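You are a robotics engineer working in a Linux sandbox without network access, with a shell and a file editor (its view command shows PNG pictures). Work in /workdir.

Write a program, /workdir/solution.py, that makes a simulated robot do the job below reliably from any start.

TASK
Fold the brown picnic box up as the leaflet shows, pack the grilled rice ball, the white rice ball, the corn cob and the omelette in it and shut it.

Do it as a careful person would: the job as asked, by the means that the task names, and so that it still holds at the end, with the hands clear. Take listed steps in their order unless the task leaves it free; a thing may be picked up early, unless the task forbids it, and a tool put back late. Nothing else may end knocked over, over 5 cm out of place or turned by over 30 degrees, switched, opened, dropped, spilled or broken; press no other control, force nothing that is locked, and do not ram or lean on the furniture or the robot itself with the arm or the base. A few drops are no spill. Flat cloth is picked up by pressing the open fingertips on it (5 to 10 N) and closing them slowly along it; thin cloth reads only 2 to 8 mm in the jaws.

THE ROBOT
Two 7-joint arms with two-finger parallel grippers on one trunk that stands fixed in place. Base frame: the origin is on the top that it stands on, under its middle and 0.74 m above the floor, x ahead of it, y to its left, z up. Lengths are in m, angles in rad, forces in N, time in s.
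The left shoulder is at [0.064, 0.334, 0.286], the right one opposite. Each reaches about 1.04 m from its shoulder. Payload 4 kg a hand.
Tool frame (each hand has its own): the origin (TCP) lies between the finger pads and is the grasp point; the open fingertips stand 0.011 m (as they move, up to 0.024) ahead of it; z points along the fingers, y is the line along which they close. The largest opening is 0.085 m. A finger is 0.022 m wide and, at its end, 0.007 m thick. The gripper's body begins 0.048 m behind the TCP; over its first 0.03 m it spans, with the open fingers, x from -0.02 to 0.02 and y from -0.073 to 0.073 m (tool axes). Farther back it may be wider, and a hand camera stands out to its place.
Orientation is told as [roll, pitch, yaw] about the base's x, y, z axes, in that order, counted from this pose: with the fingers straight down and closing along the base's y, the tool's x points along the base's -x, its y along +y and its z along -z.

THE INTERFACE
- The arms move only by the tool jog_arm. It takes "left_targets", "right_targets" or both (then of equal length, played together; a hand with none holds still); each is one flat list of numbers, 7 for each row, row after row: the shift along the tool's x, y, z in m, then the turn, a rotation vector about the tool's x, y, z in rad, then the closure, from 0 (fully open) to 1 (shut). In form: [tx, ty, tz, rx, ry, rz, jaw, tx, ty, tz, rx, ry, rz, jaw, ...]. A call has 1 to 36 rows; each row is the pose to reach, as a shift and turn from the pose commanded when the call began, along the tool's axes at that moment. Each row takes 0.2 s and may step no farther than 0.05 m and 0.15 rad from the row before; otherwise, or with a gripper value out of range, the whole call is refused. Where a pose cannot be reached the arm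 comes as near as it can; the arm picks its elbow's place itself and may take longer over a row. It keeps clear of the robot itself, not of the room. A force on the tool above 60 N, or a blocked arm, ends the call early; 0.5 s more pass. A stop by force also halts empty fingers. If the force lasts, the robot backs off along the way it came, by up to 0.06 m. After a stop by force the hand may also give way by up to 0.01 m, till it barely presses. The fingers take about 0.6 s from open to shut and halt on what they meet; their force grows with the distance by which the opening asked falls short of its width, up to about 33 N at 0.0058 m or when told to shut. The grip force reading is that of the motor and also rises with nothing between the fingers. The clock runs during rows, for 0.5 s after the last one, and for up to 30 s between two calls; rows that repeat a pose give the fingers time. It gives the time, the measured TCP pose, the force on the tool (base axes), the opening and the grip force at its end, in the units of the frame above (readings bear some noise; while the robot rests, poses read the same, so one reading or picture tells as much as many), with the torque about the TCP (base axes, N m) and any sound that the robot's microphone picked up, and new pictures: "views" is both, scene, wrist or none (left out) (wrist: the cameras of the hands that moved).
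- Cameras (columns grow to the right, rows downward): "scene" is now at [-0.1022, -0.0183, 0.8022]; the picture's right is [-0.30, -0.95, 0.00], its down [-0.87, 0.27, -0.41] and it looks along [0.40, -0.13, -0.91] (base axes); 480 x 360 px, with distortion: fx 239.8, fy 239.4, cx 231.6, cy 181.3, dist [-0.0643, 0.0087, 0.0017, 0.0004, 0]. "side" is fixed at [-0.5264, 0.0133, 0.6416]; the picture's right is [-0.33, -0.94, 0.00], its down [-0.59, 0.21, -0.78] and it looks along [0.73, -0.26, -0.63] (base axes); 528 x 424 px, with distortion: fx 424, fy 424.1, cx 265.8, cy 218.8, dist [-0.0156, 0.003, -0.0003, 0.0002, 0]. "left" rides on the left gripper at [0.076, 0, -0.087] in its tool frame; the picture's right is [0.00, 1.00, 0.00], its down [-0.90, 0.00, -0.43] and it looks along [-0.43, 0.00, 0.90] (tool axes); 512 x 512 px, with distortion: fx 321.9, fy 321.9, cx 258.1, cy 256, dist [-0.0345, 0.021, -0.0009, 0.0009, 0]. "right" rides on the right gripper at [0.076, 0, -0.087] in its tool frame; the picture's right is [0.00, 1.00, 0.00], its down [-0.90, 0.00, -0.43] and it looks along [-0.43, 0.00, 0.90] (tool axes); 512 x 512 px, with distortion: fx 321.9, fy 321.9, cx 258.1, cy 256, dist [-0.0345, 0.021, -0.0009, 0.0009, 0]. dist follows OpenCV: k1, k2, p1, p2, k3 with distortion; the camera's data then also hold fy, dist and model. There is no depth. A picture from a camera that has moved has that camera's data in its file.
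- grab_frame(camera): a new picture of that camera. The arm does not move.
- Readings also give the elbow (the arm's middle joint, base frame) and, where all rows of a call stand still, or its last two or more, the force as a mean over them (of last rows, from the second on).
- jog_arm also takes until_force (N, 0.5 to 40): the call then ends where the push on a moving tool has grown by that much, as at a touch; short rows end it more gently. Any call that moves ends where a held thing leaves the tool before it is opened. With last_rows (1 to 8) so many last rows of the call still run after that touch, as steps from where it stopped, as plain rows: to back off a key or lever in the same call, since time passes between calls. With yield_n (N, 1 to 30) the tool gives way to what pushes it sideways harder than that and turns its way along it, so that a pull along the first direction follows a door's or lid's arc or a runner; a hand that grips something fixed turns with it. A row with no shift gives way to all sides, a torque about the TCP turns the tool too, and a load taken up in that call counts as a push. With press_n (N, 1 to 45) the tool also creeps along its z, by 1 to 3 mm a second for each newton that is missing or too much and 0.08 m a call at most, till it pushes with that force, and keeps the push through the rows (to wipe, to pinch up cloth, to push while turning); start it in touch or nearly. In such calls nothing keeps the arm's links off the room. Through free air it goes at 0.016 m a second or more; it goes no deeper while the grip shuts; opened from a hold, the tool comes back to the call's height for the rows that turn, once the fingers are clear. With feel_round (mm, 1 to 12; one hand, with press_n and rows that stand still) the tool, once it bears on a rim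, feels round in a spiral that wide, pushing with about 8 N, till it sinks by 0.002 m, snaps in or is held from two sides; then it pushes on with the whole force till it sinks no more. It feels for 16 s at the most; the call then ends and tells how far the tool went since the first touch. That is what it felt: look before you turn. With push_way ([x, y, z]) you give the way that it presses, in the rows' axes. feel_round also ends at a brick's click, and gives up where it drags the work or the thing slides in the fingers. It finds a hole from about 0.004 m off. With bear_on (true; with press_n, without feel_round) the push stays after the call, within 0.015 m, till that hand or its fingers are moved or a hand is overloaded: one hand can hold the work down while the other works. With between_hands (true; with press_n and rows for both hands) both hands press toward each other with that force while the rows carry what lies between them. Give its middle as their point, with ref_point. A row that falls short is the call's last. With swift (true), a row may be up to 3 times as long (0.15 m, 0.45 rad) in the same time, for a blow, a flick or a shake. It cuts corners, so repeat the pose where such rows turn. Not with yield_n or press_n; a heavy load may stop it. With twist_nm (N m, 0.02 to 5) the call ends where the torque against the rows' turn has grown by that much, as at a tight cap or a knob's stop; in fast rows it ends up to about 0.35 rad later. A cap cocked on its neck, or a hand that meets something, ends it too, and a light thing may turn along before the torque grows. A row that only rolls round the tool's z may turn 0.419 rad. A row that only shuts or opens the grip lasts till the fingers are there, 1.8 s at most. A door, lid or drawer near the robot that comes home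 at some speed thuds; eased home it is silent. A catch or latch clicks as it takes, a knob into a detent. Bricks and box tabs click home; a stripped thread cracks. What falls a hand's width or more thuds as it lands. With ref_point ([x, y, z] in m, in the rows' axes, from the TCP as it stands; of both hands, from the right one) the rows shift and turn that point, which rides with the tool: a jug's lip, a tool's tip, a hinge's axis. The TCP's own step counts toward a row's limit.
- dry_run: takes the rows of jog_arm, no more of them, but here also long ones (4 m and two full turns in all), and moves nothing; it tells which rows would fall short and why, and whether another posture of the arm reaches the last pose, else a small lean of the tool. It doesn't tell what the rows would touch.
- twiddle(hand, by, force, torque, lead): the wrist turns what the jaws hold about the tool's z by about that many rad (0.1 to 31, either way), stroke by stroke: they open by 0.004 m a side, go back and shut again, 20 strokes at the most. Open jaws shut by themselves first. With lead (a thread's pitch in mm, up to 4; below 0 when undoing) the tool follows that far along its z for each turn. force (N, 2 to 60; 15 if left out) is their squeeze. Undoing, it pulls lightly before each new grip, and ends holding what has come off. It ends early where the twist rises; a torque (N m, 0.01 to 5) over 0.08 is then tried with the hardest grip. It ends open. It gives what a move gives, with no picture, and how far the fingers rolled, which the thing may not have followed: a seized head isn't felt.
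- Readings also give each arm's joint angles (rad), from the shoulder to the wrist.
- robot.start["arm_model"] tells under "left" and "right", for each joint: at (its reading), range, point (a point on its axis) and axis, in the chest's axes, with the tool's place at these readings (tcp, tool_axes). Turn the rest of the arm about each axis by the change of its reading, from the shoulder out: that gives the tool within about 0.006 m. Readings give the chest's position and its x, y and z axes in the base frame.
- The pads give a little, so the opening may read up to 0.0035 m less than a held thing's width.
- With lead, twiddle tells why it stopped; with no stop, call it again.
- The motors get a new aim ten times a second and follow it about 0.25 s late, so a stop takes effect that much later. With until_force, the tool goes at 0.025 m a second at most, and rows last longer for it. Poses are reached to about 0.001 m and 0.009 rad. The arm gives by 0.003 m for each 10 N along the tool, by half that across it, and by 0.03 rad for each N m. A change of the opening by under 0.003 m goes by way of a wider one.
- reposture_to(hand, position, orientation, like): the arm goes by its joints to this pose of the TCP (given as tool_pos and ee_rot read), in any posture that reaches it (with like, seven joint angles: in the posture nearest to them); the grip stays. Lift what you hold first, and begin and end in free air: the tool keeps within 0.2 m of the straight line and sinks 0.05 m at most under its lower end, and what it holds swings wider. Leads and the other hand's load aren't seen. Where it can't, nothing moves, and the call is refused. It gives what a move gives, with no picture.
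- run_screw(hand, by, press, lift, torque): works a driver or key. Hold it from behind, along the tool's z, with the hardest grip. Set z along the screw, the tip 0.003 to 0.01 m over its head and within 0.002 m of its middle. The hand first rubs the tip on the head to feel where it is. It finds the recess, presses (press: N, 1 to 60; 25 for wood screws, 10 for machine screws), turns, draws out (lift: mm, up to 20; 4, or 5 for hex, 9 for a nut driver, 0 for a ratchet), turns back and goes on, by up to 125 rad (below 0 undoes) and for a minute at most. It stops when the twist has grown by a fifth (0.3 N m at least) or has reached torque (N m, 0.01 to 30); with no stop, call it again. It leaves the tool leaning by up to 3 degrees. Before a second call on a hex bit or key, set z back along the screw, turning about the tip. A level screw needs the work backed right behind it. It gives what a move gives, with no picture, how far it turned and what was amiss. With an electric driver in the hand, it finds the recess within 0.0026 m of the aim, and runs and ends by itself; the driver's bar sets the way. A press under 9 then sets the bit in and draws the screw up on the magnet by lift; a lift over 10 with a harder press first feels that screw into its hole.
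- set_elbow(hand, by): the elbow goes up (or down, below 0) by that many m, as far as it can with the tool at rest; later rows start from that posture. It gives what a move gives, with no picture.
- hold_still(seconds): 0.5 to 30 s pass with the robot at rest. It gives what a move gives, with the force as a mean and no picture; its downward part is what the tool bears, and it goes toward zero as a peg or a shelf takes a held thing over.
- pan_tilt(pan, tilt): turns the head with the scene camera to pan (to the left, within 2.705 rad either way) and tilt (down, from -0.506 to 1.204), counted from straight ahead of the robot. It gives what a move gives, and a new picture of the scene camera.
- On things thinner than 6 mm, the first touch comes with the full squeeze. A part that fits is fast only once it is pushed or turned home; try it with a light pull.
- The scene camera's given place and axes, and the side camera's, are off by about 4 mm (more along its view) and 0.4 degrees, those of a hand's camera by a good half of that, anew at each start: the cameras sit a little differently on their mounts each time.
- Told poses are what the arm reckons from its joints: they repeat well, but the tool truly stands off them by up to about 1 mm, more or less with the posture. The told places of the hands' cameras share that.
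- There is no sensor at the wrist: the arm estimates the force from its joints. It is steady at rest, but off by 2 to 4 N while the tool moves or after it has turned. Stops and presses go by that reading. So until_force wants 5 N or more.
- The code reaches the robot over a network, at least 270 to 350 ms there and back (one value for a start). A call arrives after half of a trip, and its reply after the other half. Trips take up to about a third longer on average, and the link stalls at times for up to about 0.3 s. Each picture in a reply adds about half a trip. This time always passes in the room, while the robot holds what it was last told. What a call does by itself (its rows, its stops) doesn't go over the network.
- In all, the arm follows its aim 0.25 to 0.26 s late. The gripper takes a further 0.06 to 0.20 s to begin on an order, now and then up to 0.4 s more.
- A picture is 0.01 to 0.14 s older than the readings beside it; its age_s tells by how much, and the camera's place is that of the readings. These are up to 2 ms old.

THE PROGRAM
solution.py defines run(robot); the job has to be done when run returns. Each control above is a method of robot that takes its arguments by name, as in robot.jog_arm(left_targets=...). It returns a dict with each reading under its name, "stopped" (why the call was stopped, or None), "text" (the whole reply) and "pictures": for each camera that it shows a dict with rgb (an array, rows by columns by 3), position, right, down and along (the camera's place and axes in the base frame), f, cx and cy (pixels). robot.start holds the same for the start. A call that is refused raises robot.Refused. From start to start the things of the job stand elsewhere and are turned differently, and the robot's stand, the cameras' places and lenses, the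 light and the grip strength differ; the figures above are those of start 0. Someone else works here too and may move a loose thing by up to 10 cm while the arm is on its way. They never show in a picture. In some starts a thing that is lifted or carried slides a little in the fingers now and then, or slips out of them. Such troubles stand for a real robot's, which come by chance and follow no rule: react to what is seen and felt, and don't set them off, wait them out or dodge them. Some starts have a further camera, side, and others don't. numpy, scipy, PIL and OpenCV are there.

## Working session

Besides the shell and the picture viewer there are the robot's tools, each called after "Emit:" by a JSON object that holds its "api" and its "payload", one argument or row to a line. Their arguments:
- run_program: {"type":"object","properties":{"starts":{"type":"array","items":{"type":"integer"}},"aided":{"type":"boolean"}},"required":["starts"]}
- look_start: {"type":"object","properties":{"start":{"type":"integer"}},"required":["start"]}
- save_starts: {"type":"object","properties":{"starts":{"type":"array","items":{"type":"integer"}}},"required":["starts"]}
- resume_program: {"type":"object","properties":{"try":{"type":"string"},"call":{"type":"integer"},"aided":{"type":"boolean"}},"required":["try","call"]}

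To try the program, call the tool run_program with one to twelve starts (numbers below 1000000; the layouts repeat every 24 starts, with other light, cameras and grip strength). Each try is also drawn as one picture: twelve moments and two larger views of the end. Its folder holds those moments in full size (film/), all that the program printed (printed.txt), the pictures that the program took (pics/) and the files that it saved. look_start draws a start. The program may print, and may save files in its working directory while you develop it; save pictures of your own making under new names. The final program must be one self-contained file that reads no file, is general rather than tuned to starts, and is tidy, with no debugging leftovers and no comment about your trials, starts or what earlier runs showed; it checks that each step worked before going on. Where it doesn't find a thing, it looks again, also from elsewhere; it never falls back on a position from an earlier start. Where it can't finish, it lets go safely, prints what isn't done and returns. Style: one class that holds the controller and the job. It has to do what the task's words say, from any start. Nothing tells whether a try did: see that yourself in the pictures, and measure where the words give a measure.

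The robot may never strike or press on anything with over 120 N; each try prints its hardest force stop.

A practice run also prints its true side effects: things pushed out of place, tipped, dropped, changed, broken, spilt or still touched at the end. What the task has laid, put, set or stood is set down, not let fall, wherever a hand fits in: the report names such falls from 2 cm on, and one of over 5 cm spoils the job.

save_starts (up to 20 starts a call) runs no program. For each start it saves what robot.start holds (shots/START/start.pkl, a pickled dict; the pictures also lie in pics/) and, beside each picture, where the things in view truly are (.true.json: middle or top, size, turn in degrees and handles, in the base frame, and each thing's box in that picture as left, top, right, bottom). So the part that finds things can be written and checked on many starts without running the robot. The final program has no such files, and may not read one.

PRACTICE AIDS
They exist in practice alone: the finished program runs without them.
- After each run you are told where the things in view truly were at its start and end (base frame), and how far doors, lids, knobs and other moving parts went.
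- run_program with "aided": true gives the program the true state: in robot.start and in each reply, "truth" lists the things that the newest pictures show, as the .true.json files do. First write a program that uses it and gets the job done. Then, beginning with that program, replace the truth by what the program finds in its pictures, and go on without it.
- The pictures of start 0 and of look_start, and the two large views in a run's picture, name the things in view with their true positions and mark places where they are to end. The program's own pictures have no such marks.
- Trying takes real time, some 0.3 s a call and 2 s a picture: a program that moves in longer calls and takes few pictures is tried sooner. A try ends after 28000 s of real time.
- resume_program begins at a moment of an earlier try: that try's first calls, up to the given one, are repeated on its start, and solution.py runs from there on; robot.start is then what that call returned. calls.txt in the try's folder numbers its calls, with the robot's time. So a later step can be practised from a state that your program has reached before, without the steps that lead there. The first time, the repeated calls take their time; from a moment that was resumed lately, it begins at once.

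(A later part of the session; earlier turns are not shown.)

```bash
cd /workdir; cat mk; ./mk && python3 lint.py; wc -l solution.py src/*.py
```

```text
#!/bin/bash
# ./mk [experiment file] : build solution.py (with dev helpers if an experiment is given) and lib.py
cd /workdir
cat src/a_head.py src/b_*.py src/c_*.py $(ls src/d_*.py 2>/dev/null) src/e_job.py > core.py
python3 -c "
open('lib.py','w').write(open('core.py').read()+open('src/dev.py').read().replace('LAYOUTS_HERE',open('lay.txt').read()).replace('ARM_HERE',open('armmodel.txt').read()))"
if [ -n "$1" ]; then cat lib.py $1 > solution.py; else cp core.py solution.py; fi
undefined set()
no attr set()
2196 lines
  2195 solution.py
   351 src/a_head.py
   331 src/b_sight.py
   352 src/b_strokes.py
   474 src/c_ctrl.py
   248 src/d_look.py
   135 src/dev.py
   439 src/e_job.py
  4525 total
```

```bash
cd /workdir && cat src/a_head.py
```

```text
"""Fold a flat card blank into a picnic box, pack four foods in it and shut it.

One hand holds the box down while the other works a crease. Card springs back, so each crease is
folded well past square. Every stroke is planned against a model of the robot and its surroundings,
the box is shifted when a stroke is out of reach, and each result is measured in the cameras.

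Box frame: origin on the table under the middle of the floor, x to the right side, y to the lid.
"""
import contextlib
import itertools
from collections import Counter, namedtuple

import cv2
import numpy as np
from scipy import linalg, ndimage, sparse
from scipy.spatial.transform import Rotation

HANDS = ("left", "right")
CAMERAS = ("scene",) + HANDS
OTHER = {"left": "right", "right": "left"}
EX, EY, EZ = np.eye(3)
SQUARE = np.array([[-1, -1], [1, -1], [1, 1], [-1, 1]])
FINGERS_DOWN = np.diag([-1.0, 1.0, -1.0])
MAX_OPENING = 0.085

# Spheres (x, y, z, radius; tool frame) that cover a hand. The first four are the finger pads.
FINGER_SHUT = np.array([[0, .003, .013, .012], [0, .006, -.008, .015], [0, .018, -.034, .022], [0, .038, -.063, .027]])
FINGER_OPEN = np.array([[0, .046, .000, .012], [0, .049, -.021, .015], [0, .055, -.047, .022], [0, .050, -.080, .027]])
HAND_BODY = np.array([[0, 0, -.075, .033], [0, 0, -.12, .042], [0, 0, -.16, .042], [0, 0, -.205, .042],
                      [0, 0, -.255, .05], [.079, 0, -.1, .028], [-.04, 0, -.102, .028],
                      [.066, .025, -.155, .027], [.066, -.025, -.155, .027]])
PADS = 4
# Spheres (fraction of the link, radius) along the upper arm and the forearm.
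UPPER_ARM = np.array([[.2, .062], [.36, .052], [.52, .052], [.68, .052], [.84, .06], [1, .068]])
FOREARM = np.array([[.2, .06], [.4, .05], [.6, .045], [.8, .05], [1, .056]])
LINKS = len(UPPER_ARM) + len(FOREARM)
JOINT_LEVER = np.array([.6, .7, .45, .5, .3, .33, .12])

# Panels of the blank: parent, a point of the crease, the way out from it, and the flat outline (mm).
CARD, WALL, LID = 0.0032, 0.0509, 0.163
Panel = namedtuple("Panel", "parent hinge out outline")


def _panels():
    def whole(half):
        return half + [(-x, y) for x, y in half[::-1]]

    table = {
        "floor": (None, (0, 0), (1, 0), whole([(86.6, -86.6), (86.6, 86.6)])),
        "front": ("floor", (0, -86.6), (0, -1), whole([(87, -137.7), (87, -86.6)])),
        "ridge": ("front", (0, -137.7), (0, -1), whole([(84, -144.5), (84, -137.7)])),
        "inner": ("ridge", (0, -144.5), (0, -1), whole([(82, -191.5), (84, -144.5)])),
        "back": ("floor", (0, 86.6), (0, 1), whole([(87, 86.6), (87, 137.5)])),
        "lid": ("back", (0, 137.5), (0, 1), whole([(82, 137.5), (82, 300.5)])),
        "flap": ("lid", (0, 300.5), (0, 1), whole([(78, 300.5), (67, 343)])),
    }
    for name, s in (("right", 1), ("left", -1)):
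        for part, parent, hinge, out, outline in (
                ("side", "floor", (86.6, 0), (1, 0), [(86.6, -83.3), (138, -83.3), (138, 83.3), (86.6, 83.3)]),
                ("tab", "inner", (49, -191.5), (0, -1), [(34, -195), (64, -195), (66, -191.5), (32, -191.5)]),
                ("front ear", name + " side", (113, -83.3), (0, -1),
                 [(90, -143), (126, -143), (136.5, -120), (136.5, -83.3), (90, -83.3)]),
                ("back ear", name + " side", (113, 83.3), (0, 1),
                 [(90, 83.3), (136.5, 83.3), (136.5, 120), (126, 141.5), (90, 141.5)]),
                ("wing", "lid", (82, 233), (1, 0),
                 [(82, 142), (96, 146), (112, 164), (125, 190), (125, 277), (82, 294)])):
            table[f"{name} {part}"] = (parent, (s * hinge[0], hinge[1]), (s * out[0], out[1]),
                                       [(s * x, y) for x, y in outline][::s])
    return {name: Panel(parent, np.array([hinge[0] / 1000, hinge[1] / 1000, CARD / 2]), np.array([*out, 0.0]),
                        np.array([[x / 1000, y / 1000, CARD / 2] for x, y in outline]))
            for name, (parent, hinge, out, outline) in table.items()}


PANELS = _panels()
TABLE_HALF = np.array([0.35, 0.6])
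CHART = np.linspace(-0.8, 0.8, 321, dtype=np.float32)
FLOOR_FEET = np.array([[x, y, -1] for x in (-.07, .07) for y in (-.08, .11)])
LID_FEET = np.array([[x, .28, -1] for x in (-.07, .07)])
LATTICE = np.array([0.014, 0.014, 4])
LEAFLET_SLOPE = 60.5
LEAFLET_CORNERS = np.array([[x, y, z] for x in (-.216, .216) for y, z in ((-.006, 0), (.146, .268), (.2, 0))])
BOARD = np.array([.05, .16, .012])
MARGIN = 0.006
ARM_MARGIN = 0.02
BOX_MARGIN = 0.015
HOVER = 0.085
TIP_HALF = np.array([0.011, 0.004])
LEANS = (0, -14, 14, -27, 27, -40, 40)
EAR_PINCH = 0.004
HOLD_FORCE, CREASE_FORCE, TAB_FORCE, DRAG_FORCE, TOUCH_FORCE = 36, 28, 26, 10, 8
WRIST_TORQUE, WRIST_LEVER = 7.0, 0.33
DWELL = 6
FOOD_SQUEEZE, FOOD_RELEASE = 0.004, 0.013
# How far the tool (m/N) and each joint (rad/Nm) give, and how far the tool's aim may lead it.
TOOL_GIVE, JOINT_GIVE, MAX_LEAD = 0.00028, 0.001, 0.033
CARRY_HEIGHT = 0.074
# Spheres that roughly cover a carried food and the hand above it.
CARRIED = np.array([[0, 0, .07, .025], [0, 0, .17, .06], [0, 0, .25, .06]])
EASY_COST = 1.5
MAX_SETBACKS = 6
ROUTE_TRIES = 9000

# How far the told places of the cameras may be off (m, degrees): for good, and from one posture to the next.
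CAMERA_DOUBT = np.outer([1, .6, .6], [.004, .004, .006, .4, .4, .4])
POSE_DOUBT = np.array([.0005, .0005, .0005, .06, .06, .06])
OFFSETS = np.linspace(-.014, .014, 71)
EDGE_REACH = 0.0015
FAR = 9
# How far (x, y, yaw) the box may be from where it is expected: if it may have slid, and if it should not have.
LOOSE, FIRM = np.array([.02, .02, 8]), np.array([.0015, .0015, .5])
BOX_DOUBT = np.array([.0035, .0035, 1.3])
# Spheres that cover the post of the scene camera; the first is its foot.
POST = np.array([[0, 0, .03, .052], [.05, 0, .08, .035], [-.06, 0, .08, .045]]
                + [[-.231 * (z - .06), 0, z, .019] for z in np.arange(.1, .7, .015)])

SIDES = ("right side", "left side")
EARS = ("right front ear", "left front ear", "right back ear", "left back ear")
FRONT = ("front", "ridge", "inner", "right tab", "left tab")
FOODS = ("grilled rice ball", "white rice ball", "corn cob", "omelette")
FOOD_REACHES = (.002, .005, .002, .009)
FOOD_MATCHES = dict(zip(FOODS, (0.74, 0.53, 0.6, 0.62)))
# Between which slopes the panels have to rest after each kind of fold.
RESTS = {"side": [(70, 102)], "ear": [(76, 135)], "inner": [(32, 100), (122, 285)], "front": [(82, 98), (255, 285)],
         "wing": [(88, 135)], "flap": [(85, 135)], "back": [(15, 100), (20, 110)], "lid": [(80, 98), (176, 190)]}
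# The angle above which a lid at rest counts as creased, and the angles to which a shut one springs back if it opens.
CREASED, SPRUNG_LID = 25, {"back": 50, "lid": 52, "flap": 55}
# The stages come in this order; the steps within a stage may come in any.
STAGES = (SIDES, EARS, ("inner",), ("front",), ("right wing", "left wing", "flap"), ("back",), FOODS, ("lid",))
# The corners of that part of the floor which the wings and the flap leave free, and where a food lies in each.
CORNERS = np.array([[x, y, CARD] for y in (.07, -.06) for x in (-.064, .064)])
SLOTS = CORNERS - np.sign(CORNERS) * [.027, .027, 0]

# A stroke is a chain of tool poses with the opening at each and the rows that each leg takes at least.
Stroke = namedtuple("Stroke", "poses openings rows penalty")
# A move is a stroke given to a hand, with the joint angles and covering spheres at each pose.
Move = namedtuple("Move", "hand stroke joints spheres cost")
# A recipe has the strokes that fold a panel and those that hold the box meanwhile, the points that the card sweeps,
# the crease angles that result, the direction in which the hands should be in line, and any strokes by which the
# holding hand later relieves the working one.
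Recipe = namedtuple("Recipe", "works holds swept result along reliefs", defaults=[()])
Plan = namedtuple("Plan", "cost work hold relief", defaults=[None, None])
# A food's frame lies under its middle, and its outline and pattern are given in that frame. Turns tells how far it
# can be turned either way before it looks the same again.
Food = namedtuple("Food", "frame outline height pattern turns")
# A view is an undistorted picture. Its shades are the lightness, the warmth and the greenness of each pixel,
# and whether the sight is clear there.
View = namedtuple("View", "name frame lens shades")
# A pattern has pairs of points on a thing and beside it, the cues that weigh the difference of their shades,
# and how far the thing goes down from each pair.
Pattern = namedtuple("Pattern", "pairs cues depths")
# Where a pattern was found, how well its visible pairs agree with the views (up to 1), and what share is visible.
Find = namedtuple("Find", "frame match share")
# Edges of the card in a view: the rim points, their pixels, metres across the edge per pixel of shift, the size of
# a pixel there, and the likeness to an edge at each of the offsets.
Edges = namedtuple("Edges", "which places gauge grain likeness")
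# A fit of the box, with the errors of the cameras and their information matrix, the doubt about the box's place,
# the share of its edges that was found, and the evidence for it.
Fit = namedtuple("Fit", "box angles errors trust doubt match score")


class Trouble(Exception):
    """A step could not be carried out."""


class Amiss(Trouble):
    """Things are not as a step needs them, but it is known how they are."""


class NoWay(Amiss):
    """An arm has no clear way to where it should go."""


def turn(axis, degrees):
    return Rotation.from_rotvec(np.asarray(axis, float) * np.radians(degrees)).as_matrix()


def pose(position=(0, 0, 0), axes=np.eye(3)):
    matrix = np.eye(4)
    matrix[:3, :3], matrix[:3, 3] = axes, position
    return matrix


def flat_pose(x, y, yaw):
    return pose((x, y, 0), turn(EZ, yaw))


def yaw_of(frame):
    return np.degrees(np.arctan2(frame[1, 0], frame[0, 0]))


def place_of(frame):
    return np.array([*frame[:2, 3], yaw_of(frame)])


def place_near(frame, place):
    """The place of a frame, with its yaw counted within half a turn of that of another place."""
    return np.array([*frame[:2, 3], place[2] + wrapped(yaw_of(frame) - place[2])])


def apart(frame, other, limits):
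    """Whether two frames differ by more than the limits (x, y, yaw)."""
    return np.any(np.abs(place_of(np.linalg.inv(frame) @ other)) > limits)


def shift_and_turn(first, last):
    """The shift and the rotation vector that lead from one pose to another, in the axes of the first."""
    leg = np.linalg.inv(first) @ last
    return np.concatenate([leg[:3, 3], Rotation.from_matrix(leg[:3, :3]).as_rotvec()])


def camera_frame(picture):
    return pose(picture["position"], np.array([picture[axis] for axis in ("right", "down", "along")]).T)


def placed(frame, points):
    return np.asarray(points) @ frame[:3, :3].T + frame[:3, 3]


def unit(vectors):
    return vectors / np.maximum(np.linalg.norm(vectors, axis=-1, keepdims=True), 1e-9)


def wrapped(degrees):
    return (degrees + 180) % 360 - 180


def panel_frames(angles):
    """The transform that takes each panel from the flat blank to its place at these crease angles."""
    frames = {"floor": np.eye(4)}
    for name, panel in PANELS.items():
        if panel.parent:
            axes = turn(np.cross(panel.out, EZ), angles.get(name, 0))
            frames[name] = frames[panel.parent] @ pose(panel.hinge - axes @ panel.hinge, axes)
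    return frames


def block(frame, low, high):
    """An obstacle that fills the span between two corners of a frame."""
    low, high = np.asarray(low, float), np.asarray(high, float)
    return frame @ pose((low + high) / 2), (high - low) / 2


def block_corners(frame, half):
    return placed(frame, half * list(itertools.product((-1, 1), repeat=3)))


def panel_blocks(box, angles, names=PANELS):
    frames = panel_frames(angles)
    return [block(box @ frames[name], PANELS[name].outline.min(0) - EZ * CARD / 2,
                  PANELS[name].outline.max(0) + EZ * CARD / 2) for name in names]


def post_blocks():
    """The post that carries the scene camera, with its bracket and its head."""
    return [block(np.eye(4), (-.1, -.03, .05), (.075, .03, .1)), block(np.eye(4), (-.25, -.09, .7), (-.07, .09, .9)),
            block(pose((0, 0, .06), turn(EY, -13)), (-.016, -.016, 0), (.016, .016, .72))]


def food_block(food, frame=np.eye(4)):
    middle, size, yaw = cv2.minAreaRect(food.outline.astype(np.float32))
    return frame @ food.frame @ pose((*middle, food.height / 2), turn(EZ, yaw)), np.array([*size, food.height]) / 2


def along_outline(outline, spacing):
    """Evenly spread points of an outline."""
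    return np.concatenate([np.linspace(a, b, int(np.linalg.norm(b - a) / spacing) + 1, endpoint=False)
                           for a, b in zip(outline, np.roll(outline, -1, 0))])


def card_points(states):
    """Points on the edges of all panels in these states of the box."""
    return np.unique(np.concatenate([placed(frame, along_outline(PANELS[name].outline, .03)) for angles in states
                                     for name, frame in panel_frames(angles).items()]).round(3), axis=0)


def block_gap(spheres, blocks):
    """The least gap between each set of spheres (..., n, 4) and the blocks."""
    flat = spheres.reshape(-1, 4).astype(np.float32).T
    least = np.full(flat.shape[1], 9, np.float32)
    for frame, half in blocks:
        axes = frame[:3, :3].T
        local = axes.astype(np.float32) @ flat[:3] - (axes @ frame[:3, 3]).astype(np.float32)[:, None]
        beyond = np.maximum(np.abs(local) - half.astype(np.float32)[:, None], 0)
        least = np.minimum(least, (beyond * beyond).sum(0))
    return (np.sqrt(least) - flat[3]).reshape(spheres.shape[:-1]).min(-1)


def sphere_gap(spheres, others):
    """The least gap between each set of spheres (..., n, 4) and all the other spheres."""
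    a, b = spheres.reshape(-1, 4).astype(np.float32), others.reshape(-1, 4).astype(np.float32)
    squared = (a[:, :3] ** 2).sum(1)[:, None] + (b[:, :3] ** 2).sum(1) - 2 * a[:, :3] @ b[:, :3].T
    gaps = (np.sqrt(np.maximum(squared, 0)) - b[:, 3]).min(1) - a[:, 3]
    return gaps.reshape(spheres.shape[:-1]).min(-1)


def cheapest_ways(tolls, start):
    """The cost of reaching each cell of a lattice from the start, and the cell before it; the last axis is a ring."""
    index = np.arange(tolls.size).reshape(tolls.shape)
    links = []
    for step in list(itertools.product((-1, 0, 1), repeat=3))[:13]:
        costs = (tolls + np.roll(tolls, step, (0, 1, 2))) * np.linalg.norm(step) / 2
        links.append([values[np.isfinite(costs)] for values in (costs, index, np.roll(index, step, (0, 1, 2)))])
    costs, firsts, lasts = map(np.concatenate, zip(*links))
    return sparse.csgraph.dijkstra(sparse.csr_matrix((costs, (firsts, lasts)), (tolls.size, tolls.size)), False,
                                   index[start], return_predecessors=True)


def joint_span(first, last):
    """About how far the parts of an arm move between two postures."""
    return np.linalg.norm((first - last) * JOINT_LEVER, axis=-1)


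def crowding(gap):
    """What it costs to pass an obstacle at this gap."""
    return 30 * np.maximum(0.03 - gap, 0)


def worth(plans):
    """How good a place of the box is, given the plans that it allows."""
    return sum(max(4 - plan.cost, 1) for plan in plans.values())


def next_step(plans):
    """The first food or the easiest fold among the planned steps."""
    return min(plans, key=lambda name: FOODS.index(name) if name in FOODS else plans[name].cost)


def tip_reach(opening):
    """How far the fingertips stand ahead of the TCP."""
    return np.sqrt(0.0575 ** 2 - (opening / 2 - 0.0057) ** 2) - 0.0332


def hand_spheres(tools, openings):
    share = np.broadcast_to(openings, tools.shape[:-2])[..., None, None] / MAX_OPENING
    finger = FINGER_SHUT + share * (FINGER_OPEN - FINGER_SHUT)
    fingers = np.repeat(finger, 2, axis=-2)
    fingers[..., 1::2, 1] *= -1
    local = np.concatenate([fingers, np.broadcast_to(HAND_BODY, tools.shape[:-2] + HAND_BODY.shape)], -2)
    local[..., :3] = local[..., :3] @ np.swapaxes(tools[..., :3, :3], -1, -2) + tools[..., None, :3, 3]
    return local


def link_spheres(points):
    """Spheres along the upper arm and the forearm, from the joint points (n, 7, 3)."""
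    parts = []
    for first, last, cover in ((1, 3, UPPER_ARM), (3, 5, FOREARM)):
        middles = points[:, None, first] + cover[:, :1] * (points[:, None, last] - points[:, None, first])
        parts.append(np.concatenate([middles, np.broadcast_to(cover[:, 1:], middles.shape[:2] + (1,))], -1))
    return np.concatenate(parts, 1)
```

```bash
cd /workdir && cat src/b_sight.py
```

```text
def _slab(name):
    """The eight planes (normal, offset) that bound a flat panel, and which of them are cut edges."""
    outline = np.resize(PANELS[name].outline, (7, 3))
    normals = np.concatenate([[EZ, -EZ], unit(np.cross(np.diff(outline, axis=0), EZ))])
    points = np.concatenate([outline[0] + np.outer([.5, -.5], EZ * CARD), outline[:-1]])
    cut = np.arange(8) > 1
    for other, panel in PANELS.items():
        if name in (other, panel.parent) and "tab" not in other:
            cut &= (np.abs(normals @ panel.out) < .999) | (np.abs((points - panel.hinge) @ panel.out) > 1e-4)
    return np.column_stack([normals, -(normals * points).sum(1)]), cut


SLAB_PLANES, SLAB_CUTS = map(np.array, zip(*map(_slab, PANELS)))


def first_hits(eye, targets, frames):
    """How far each ray from the eye to a target runs till it meets a panel, and whether it meets a cut edge."""
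    planes = np.float32(SLAB_PLANES @ np.linalg.inv(frames))
    slopes = np.float32(unit(targets - eye)) @ planes.reshape(-1, 4)[:, :3].T + 1e-9
    slopes = slopes.reshape(len(targets), *SLAB_CUTS.shape)
    runs = -(planes @ np.float32([*eye, 1])) / slopes
    entries = np.where(slopes < 0, runs, -FAR)
    run = entries.max(2)
    run[(run > np.where(slopes > 0, runs, FAR).min(2)) | (run < 0)] = FAR
    slab = run.argmin(1)
    return run.min(1), SLAB_CUTS[slab, entries[np.arange(len(run)), slab].argmax(1)] & (run.min(1) < FAR)


def make_view(name, picture, spheres):
    """A view from a picture; the spheres cover the parts of the robot."""
    lens = np.array([[picture["f"], 0, picture["cx"]], [0, picture.get("fy", picture["f"]), picture["cy"]], [0, 0, 1]])
    rgb = cv2.undistort(np.float32(picture["rgb"]), lens, np.array(picture.get("dist", np.zeros(5)), float))
    red, green, blue = np.log(cv2.GaussianBlur(rgb, (0, 0), 0.8) + 8).transpose(2, 0, 1)
    frame = camera_frame(picture)
    rows, columns = np.indices(red.shape)[:, 2::4, 2::4]
    rays = unit(np.stack([columns, rows, np.ones_like(rows)], -1) @ np.linalg.inv(lens).T)
    local = placed(np.linalg.inv(frame), spheres[:, :3])
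    tangents = (local ** 2).sum(1) - (spheres[:, 3] * 1.1) ** 2
    hidden = (rays @ local[tangents > 0].T > np.sqrt(tangents[tangents > 0])).any(-1)
    clear = cv2.resize(np.float32(~hidden), red.shape[::-1], interpolation=cv2.INTER_NEAREST)
    return View(name, frame, lens, np.dstack([(red + green + blue) / 3, red - blue, green - (red + blue) / 2, clear]))


def pixels(view, points):
    local = (points - view.frame[:3, 3]) @ (view.frame[:3, :3] @ view.lens.T)
    return local[..., :2] / np.maximum(local[..., 2:], 1e-6)


def sampled(image, places):
    """The image's values at these pixel places; zero outside it."""
    flat = np.float32(np.clip(places, -9, 9999)).reshape(-1, 2)
    grid = np.resize(flat, (len(flat) // 1000 + 1, 1000, 2))
    values = cv2.remap(image, grid, None, cv2.INTER_LINEAR).reshape((-1,) + image.shape[2:])
    return values[:len(flat)].reshape(places.shape[:-1] + image.shape[2:])


def nudged(view, error):
    """The view with its camera shifted and turned (degrees) in its own axes."""
    return view._replace(frame=view.frame @ pose(error[:3], turn(error[3:], 1)))


def masked(view, shapes):
    """The view with these convex shapes, each given by its corners, left out."""
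    mask = np.zeros(view.shades.shape[:2], np.uint8)
    for corners in shapes:
        ahead = corners[(corners - view.frame[:3, 3]) @ view.frame[:3, 2] > 0.02]
        if len(ahead) > 2:
            cv2.fillConvexPoly(mask, cv2.convexHull(np.int32(pixels(view, ahead).round())), 1)
    return view._replace(shades=np.dstack([view.shades[..., :3], view.shades[..., 3] * (1 - mask)]))


def outline_pattern(outline, cue, reaches, count, depths=0.0):
    """Pairs that straddle an anticlockwise outline by each of the reaches."""
    ring = np.insert(outline, 3, depths, axis=1)[np.arange(-1, len(outline))]
    run = np.concatenate([[0], np.cumsum(np.linalg.norm(np.diff(ring[:, :2], axis=0), axis=1))])
    behind, ahead = (np.stack([np.interp((np.arange(count) + share) / count, run / run[-1], values)
                               for values in ring.T], 1) for share in (0.4, 0.6))
    middles, out = (behind + ahead) / 2, unit(np.cross((ahead - behind)[:, :3], EZ)) * np.resize(reaches, (count, 1))
    return Pattern(middles[:, None, :3] + np.stack([-out, out], 1), np.tile(cue, (count, 1)), middles[:, 3])


def joined_patterns(*patterns):
    return Pattern(*map(np.concatenate, zip(*patterns)))


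def sharpened(pattern):
    """A pattern that only a strong edge in just the right place bears out."""
    middles = pattern.pairs.mean(1, keepdims=True)
    return Pattern(middles + unit(pattern.pairs - middles) * .002, pattern.cues * .3, pattern.depths)


def rounded(corners, radius, z=0.0):
    """The outline that keeps this far from a convex polygon."""
    ways = np.array([turn(EZ, degrees)[:, 0] for degrees in range(5, 360, 10)])
    corners = np.insert(np.array(corners, float), 2, z, axis=1)
    return corners[(ways @ corners.T).argmax(1)] + ways * radius


def lying(top, cue, turns, *marks):
    """A food that lies flat, from the outline of its top."""
    rim = outline_pattern(top - EZ * .003, cue, FOOD_REACHES, 72, top[0, 2] - .006)
    return Food(np.eye(4), top[:, :2], top[0, 2], joined_patterns(rim, *marks), turns)


def on_edge(top, cue):
    """A food that stands on its edge, from the outline that its top has when it lies flat."""
    upper, lower = np.split(top - [0, top[:, 1].min(), 0], 2)
    depths = np.maximum(upper[:, 1] - np.interp(upper[:, 0], lower[:, 0], lower[:, 1]) - .004, 0)
    rim = np.concatenate([(upper[:, [0, 2, 1]] * [1, side / 2, 1])[::side] for side in (1, -1)])
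    return Food(np.eye(4), rim[:, :2], rim[:, 2].max(),
                outline_pattern(rim - EZ * .002, cue, FOOD_REACHES, 72, [*depths, *depths[::-1]]), 90)


def _forms():
    """The ways in which each food can rest; the first is as it is served."""
    ball = rounded([turn(EZ, degrees)[:2, 0] * .0173 for degrees in (90, 210, 330)], .012, .026)
    cob = rounded([[0, 0]], .0235, .027)
    roll, turned_roll = (rounded(SQUARE * half, .005, .022) for half in ((.021, .012), (.012, .021)))
    grilled, white, corn, egg = (-.3, 7, -22), (.7, -4.5, -28), (0, 1, 4), (0, .5, 5)
    seaweed = outline_pattern(rounded(SQUARE * [.013, .012] - [0, .0085], 0, .026), (-1.5, 0, 0), (.003, .007), 24)
    core = outline_pattern(rounded([[0, 0]], .016, .027), (0, -1, -6), (.004,), 24)
    evenness = outline_pattern(roll, (0, 0, 6), (.015,), 36)
    return dict(zip(FOODS, ([lying(ball, grilled, 60), on_edge(ball, grilled)],
                            [lying(ball, white, 180, seaweed), lying(ball, white, 60), on_edge(ball, white)],
                            [lying(cob, corn, 0, core), on_edge(cob, corn)],
                            [lying(roll, egg, 90, evenness), on_edge(roll, egg), on_edge(turned_roll, egg)])))


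def _patterns():
    drawings = [(x, y) for x in (-.15, -.051, .049, .152) for y in (.141, .227)] + [(-.098, .054), (.103, .048)]
    sheet = joined_patterns(
        outline_pattern(rounded(SQUARE * [.21, .1485] + [0, .153], 0), (2.5, -2, -15), (.004, .012, .004, .03), 80),
        *(outline_pattern(rounded([middle], .025), (-2, 2, 0), (.023, .014), 12) for middle in drawings))
    board = rounded(SQUARE * BOARD[:2], 0, BOARD[2])
    return {"table": outline_pattern(rounded(SQUARE * TABLE_HALF, 0), (0, -1, 22), (.005, .02, .05), 150),
            "leaflet": sheet._replace(pairs=sheet.pairs @ turn(EX, LEAFLET_SLOPE).T),
            "board": outline_pattern(board, (0, 4, 0), (.003, .008, .02), 90, BOARD[2])}


FORMS, PATTERNS = _forms(), _patterns()


def contrasts(view, pattern, frames):
    """How well the view bears out each pair of the pattern in each frame (-1 to 1), and whether it shows that pair."""
    axes, origins = np.float32(frames[:, :3, :3]), np.float32(frames[:, None, :3, 3] - view.frame[:3, 3])
    points = np.float32(pattern.pairs).reshape(-1, 3) @ np.swapaxes(axes, 1, 2) + origins
    points = points.reshape(len(frames), -1, 2, 3)
    if pattern.depths.any():
        near = np.einsum("npk,npk->np", points[:, :, 0] - points[:, :, 1], points[:, :, 0]) > 0
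        points[..., 2] -= (near * pattern.depths)[..., None]
    local = points.reshape(-1, 3) @ np.float32(view.frame[:3, :3] @ view.lens.T)
    shades = sampled(view.shades, local[:, :2] / np.maximum(local[:, 2:], 1e-6)).reshape(len(frames), -1, 2, 4)
    shown = shades[:, :, 0, 3] * shades[:, :, 1, 3] > .99
    differences = shades[:, :, 0, :3] - shades[:, :, 1, :3]
    return np.tanh(np.einsum("npk,pk->np", differences, np.float32(pattern.cues))) * shown, shown


def search(views, pattern, guess, span, step):
    """Find a pattern within the span (x, y, yaw) of a guessed frame, on a lattice of this step and then more finely."""
    def judged(places):
        frames = np.tile(np.eye(4), (len(places), 1, 1))
        frames[:, :3, :3], frames[:, :2, 3] = turn(places[:, 2:] * EZ, 1), places[:, :2]
        agreed, shown = np.sum([contrasts(view, pattern, guess @ frames) for view in views], 0)
        return np.stack([(agreed / np.maximum(shown, 1)).mean(1), (shown > 0).mean(1)], 1)

    counts = np.int32(np.round(np.divide(span, step)))
    places = (np.indices(2 * counts + 1).reshape(3, -1).T - counts) * step
    around = (np.indices((3, 3, 3)).reshape(3, -1).T - 1) * step * np.sign(span)
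    for level, keep in enumerate((40, 20, 10, 5, 3, 1), 1):
        scores = np.concatenate([judged(part) for part in np.array_split(places, len(places) // 500 + 1)])
        best = np.argsort(-scores[:, 0])[:keep]
        place, (score, share) = places[best[0]], scores[best[0]]
        places = np.unique((places[best, None] + around / 2 ** level).reshape(-1, 3), axis=0)
    return Find(guess @ flat_pose(*place), score / max(share, 1e-9), share)


def _rims():
    """Points along both rims of all edges of the flat blank: their panels, places and directions."""
    rims = [(number, a + (b - a) * (k + .5) / count + EZ * side * CARD / 2, unit(b - a))
            for number, panel in enumerate(PANELS.values())
            for a, b in zip(panel.outline, np.roll(panel.outline, -1, 0))
            for count in [round(np.linalg.norm(b - a) / 0.012)] for k in range(count) for side in (1, -1)]
    return [np.array(values) for values in zip(*rims)]


RIM_PANEL, RIM_POINT, RIM_WAY = _rims()


def box_frames(box, angles):
    return box @ np.array(list(panel_frames(angles).values()))


def rim_points(frames, eye=EZ):
    """The rim points with the panels in these frames, and the direction across the edge at each as the eye sees it."""
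    points = np.einsum("nij,nj->ni", frames[RIM_PANEL, :3, :3], RIM_POINT) + frames[RIM_PANEL, :3, 3]
    return points, unit(np.cross(np.einsum("nij,nj->ni", frames[RIM_PANEL, :3, :3], RIM_WAY), points - eye))


def box_pattern(eye, angles):
    """Pairs that straddle the outline which the box shows to an eye at this place of the box frame."""
    frames = box_frames(np.eye(4), angles)
    points, across = (values[::2] for values in rim_points(frames, eye))
    across = across * np.resize([.005, .012, .025], (len(points), 1))
    sign = np.subtract(*(first_hits(eye, points + side * across, frames)[0] // FAR for side in (1, -1)))
    pairs = (points[:, None] + (across * sign[:, None])[:, None] * [[-1], [1]])[sign != 0]
    return Pattern(pairs, np.tile((0, 4, 12), (len(pairs), 1)), np.zeros(len(pairs)))


def card_edges(view, frames, names=PANELS):
    """The rim points of these panels that should show as edges, with how much like that the picture is across each."""
    eye = view.frame[:3, 3]
    points, across = rim_points(frames, eye)
    clear = sampled(view.shades, pixels(view, points))[:, 3] > .99
    which = np.flatnonzero(np.isin(list(PANELS), list(names))[RIM_PANEL] & clear)
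    points, across = points[which], across[which]
    (run_a, cut_a), (run_b, cut_b) = (first_hits(eye, points + side * across, frames) for side in (-.0005, .0005))
    distance = np.linalg.norm(points - eye, axis=1)
    grain = distance / view.lens[0, 0]
    to_light, to_warm = (cut_a * 1.0 - cut_b) * (grain < CARD / 2), (run_b < FAR) * 1.0 - (run_a < FAR)
    shows = (np.abs(np.minimum(run_a, run_b) - distance) < .003) & ((np.abs(run_a - run_b) > .008) | (to_light != 0))
    places = pixels(view, points[shows, None] + across[shows, None] * OFFSETS[:, None])
    shades = sampled(view.shades, places)
    step = np.linalg.norm(places[:, 1] - places[:, 0], axis=1)[:, None]
    lighter, warmer = (np.gradient(shades[..., k], axis=1) / step for k in (0, 1))
    to_light, to_warm = to_light[shows, None], to_warm[shows, None]
    slope = (np.maximum(to_warm * warmer, 0) + np.where(to_light, np.maximum(to_light * lighter, 0), np.abs(lighter))
             * np.where(to_warm, 0.3, 0.8)) * (ndimage.minimum_filter1d(shades[..., 3], 3) > .999)
    likeness = slope ** 2 / (ndimage.maximum_filter1d(slope, 13) ** 2 + 0.035 ** 2)
    gauge = (places[:, 1] - places[:, 0]) / step ** 2 * (OFFSETS[1] - OFFSETS[0])
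    return Edges(which[shows], places[:, len(OFFSETS) // 2], gauge, grain[shows], likeness)


def matched(edges, reach=EDGE_REACH):
    """How well each edge is found where it should be, from 0 to 1."""
    return (edges.likeness * np.exp(-(OFFSETS / (reach + edges.grain[:, None] / 2)) ** 2)).max(1, initial=0)


def evidence(edges, reach=EDGE_REACH):
    """The log odds that the edges are there, against their being matched by chance."""
    chance = np.clip(edges.likeness.mean(1) * (1 + (reach + edges.grain / 2) / (edges.grain + .0002) / 2), .15, .7)
    return np.log(0.35 + 0.65 * matched(edges, reach) / chance).sum()


def crease_chains(name):
    """The chains of creases that a fold bends; the first is the one that it is about."""
    if name in FRONT:
        return [(("front",), ("ridge", "inner"))]
    if name in ("back", "lid"):
        return [(("back",), ("lid",)), (("flap",),)]
    return [((other,),) for other, panel in PANELS.items() if name in (other, panel.parent)]


def slopes_of(angles, chain):
    """The direction of each link of a chain: the sum of the crease angles up to it."""
    return np.cumsum([sum(angles.get(name, 0) for name in link) for link in chain])


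def stands_right(name, angles):
    slopes = slopes_of(angles, crease_chains(name)[0])
    return all(low < slope < high for slope, (low, high) in zip(slopes, RESTS[name.split()[-1]]))


def likely_angles(views, box, angles, chain):
    """The three unlike states in which a chain of panels fits the views best; the creases of a link bend alike."""
    steps = np.degrees([0.01 / np.ptp(PANELS[link[-1]].outline @ PANELS[link[-1]].out) for link in chain])
    names = [name for name in PANELS if name in sum(chain, ()) or (PANELS[name].parent,) == chain[-1] == ("lid",)]

    def state(slopes):
        links = zip(chain, np.diff(slopes, prepend=0))
        return {**angles, **{name: bend / len(link) for link, bend in links for name in link}}

    def score(slopes, reach):
        frames = box_frames(box, state(slopes))
        return sum(evidence(card_edges(view, frames, names), reach) for view in views)

    bends = [np.arange(-55 if link[0] in EARS else 0, 50 + 70 * len(link), step) for link, step in zip(chain, steps)]
    trials, peaks = sorted(np.cumsum(list(itertools.product(*bends)), 1), key=lambda slopes: -score(slopes, .005)), []
    while trials and len(peaks) < 5 * len(chain):
        best = trials[0]
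        trials = [slopes for slopes in trials if np.abs((slopes - best) / steps).max() > 1.1]
        for share, reach in ((1 / 3, .003), (1 / 3, .002), (1 / 8, EDGE_REACH)):
            for step in np.diag(steps) * share:
                best = max((best, best - step, best + step), key=lambda slopes: score(slopes, reach))
        peaks.append(best)
    return [state(slopes) for slopes in sorted(peaks, key=lambda slopes: -score(slopes, EDGE_REACH))[:3]]


def fit_box(views, box, angles, errors, trust, slack):
    """Fit the place of the box, its crease angles and the errors of the cameras to the edges in the views.

    Trust is the information matrix of the camera errors that are given; the fit holds the new one.
    """
    names = list(angles)
    first = 3 + len(names)
    prior = np.concatenate([place_of(box), list(angles.values()), errors.ravel(), np.zeros(6 * len(views))])
    belief = linalg.block_diag(np.diag(np.array([*slack] + [4] * len(names)) ** -2.0), trust,
                               np.diag(np.tile(POSE_DOUBT, len(views)) ** -2.0))

    def scene(state):
        own = state[first + errors.size:].reshape(-1, 6)
        shared = dict(zip(CAMERAS, state[first:].reshape(-1, 6)))
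        return ([nudged(view, shared[view.name] + error) for view, error in zip(views, own)],
                flat_pose(*state[:3]), dict(zip(names, state[3:first])))

    def offsets(state):
        seen, *shape = scene(state)
        points = rim_points(box_frames(*shape))[0]
        return np.concatenate([((pixels(view, points[e.which]) - e.places) * e.gauge).sum(1)
                               for view, e in zip(seen, edges)])

    state, steps = prior, np.diag(np.diag(belief) ** -.5 / 100)
    for reaches in ((.006, .005, .004, .003), (.003, .002, .002, .0015), (.0015, .001, .001, .001), ()):
        seen, *shape = scene(state)
        edges = [card_edges(view, box_frames(*shape)) for view in seen]
        if not reaches:
            break
        likeness, grain = np.concatenate([e.likeness for e in edges]) ** 2, np.concatenate([e.grain for e in edges])
        origin, slopes = state, np.array([offsets(state + step) / step.sum() for step in steps]).T
        for reach in np.repeat(reaches, 2):
            widths = np.hypot(reach, grain)[:, None]
            odds = likeness * np.exp(-((OFFSETS - (slopes @ (state - origin))[:, None]) / widths) ** 2 / 2) + 1e-9
            weighted = slopes.T * odds.max(1) / (0.003 + 3 * grain) ** 2
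            information = belief + weighted @ slopes
            pull = weighted @ (odds @ OFFSETS / odds.sum(1)) + belief @ (prior - origin)
            state = origin + np.linalg.solve(information, pull)
    spread, shared = np.linalg.inv(information), slice(first, first + errors.size)
    match = np.concatenate([[0], *map(matched, edges)]).mean()
    return Fit(*shape, state[shared].reshape(errors.shape), np.linalg.inv(spread[shared, shared]),
               np.sqrt(np.diag(spread)[:3]), match, sum(map(evidence, edges)))
```

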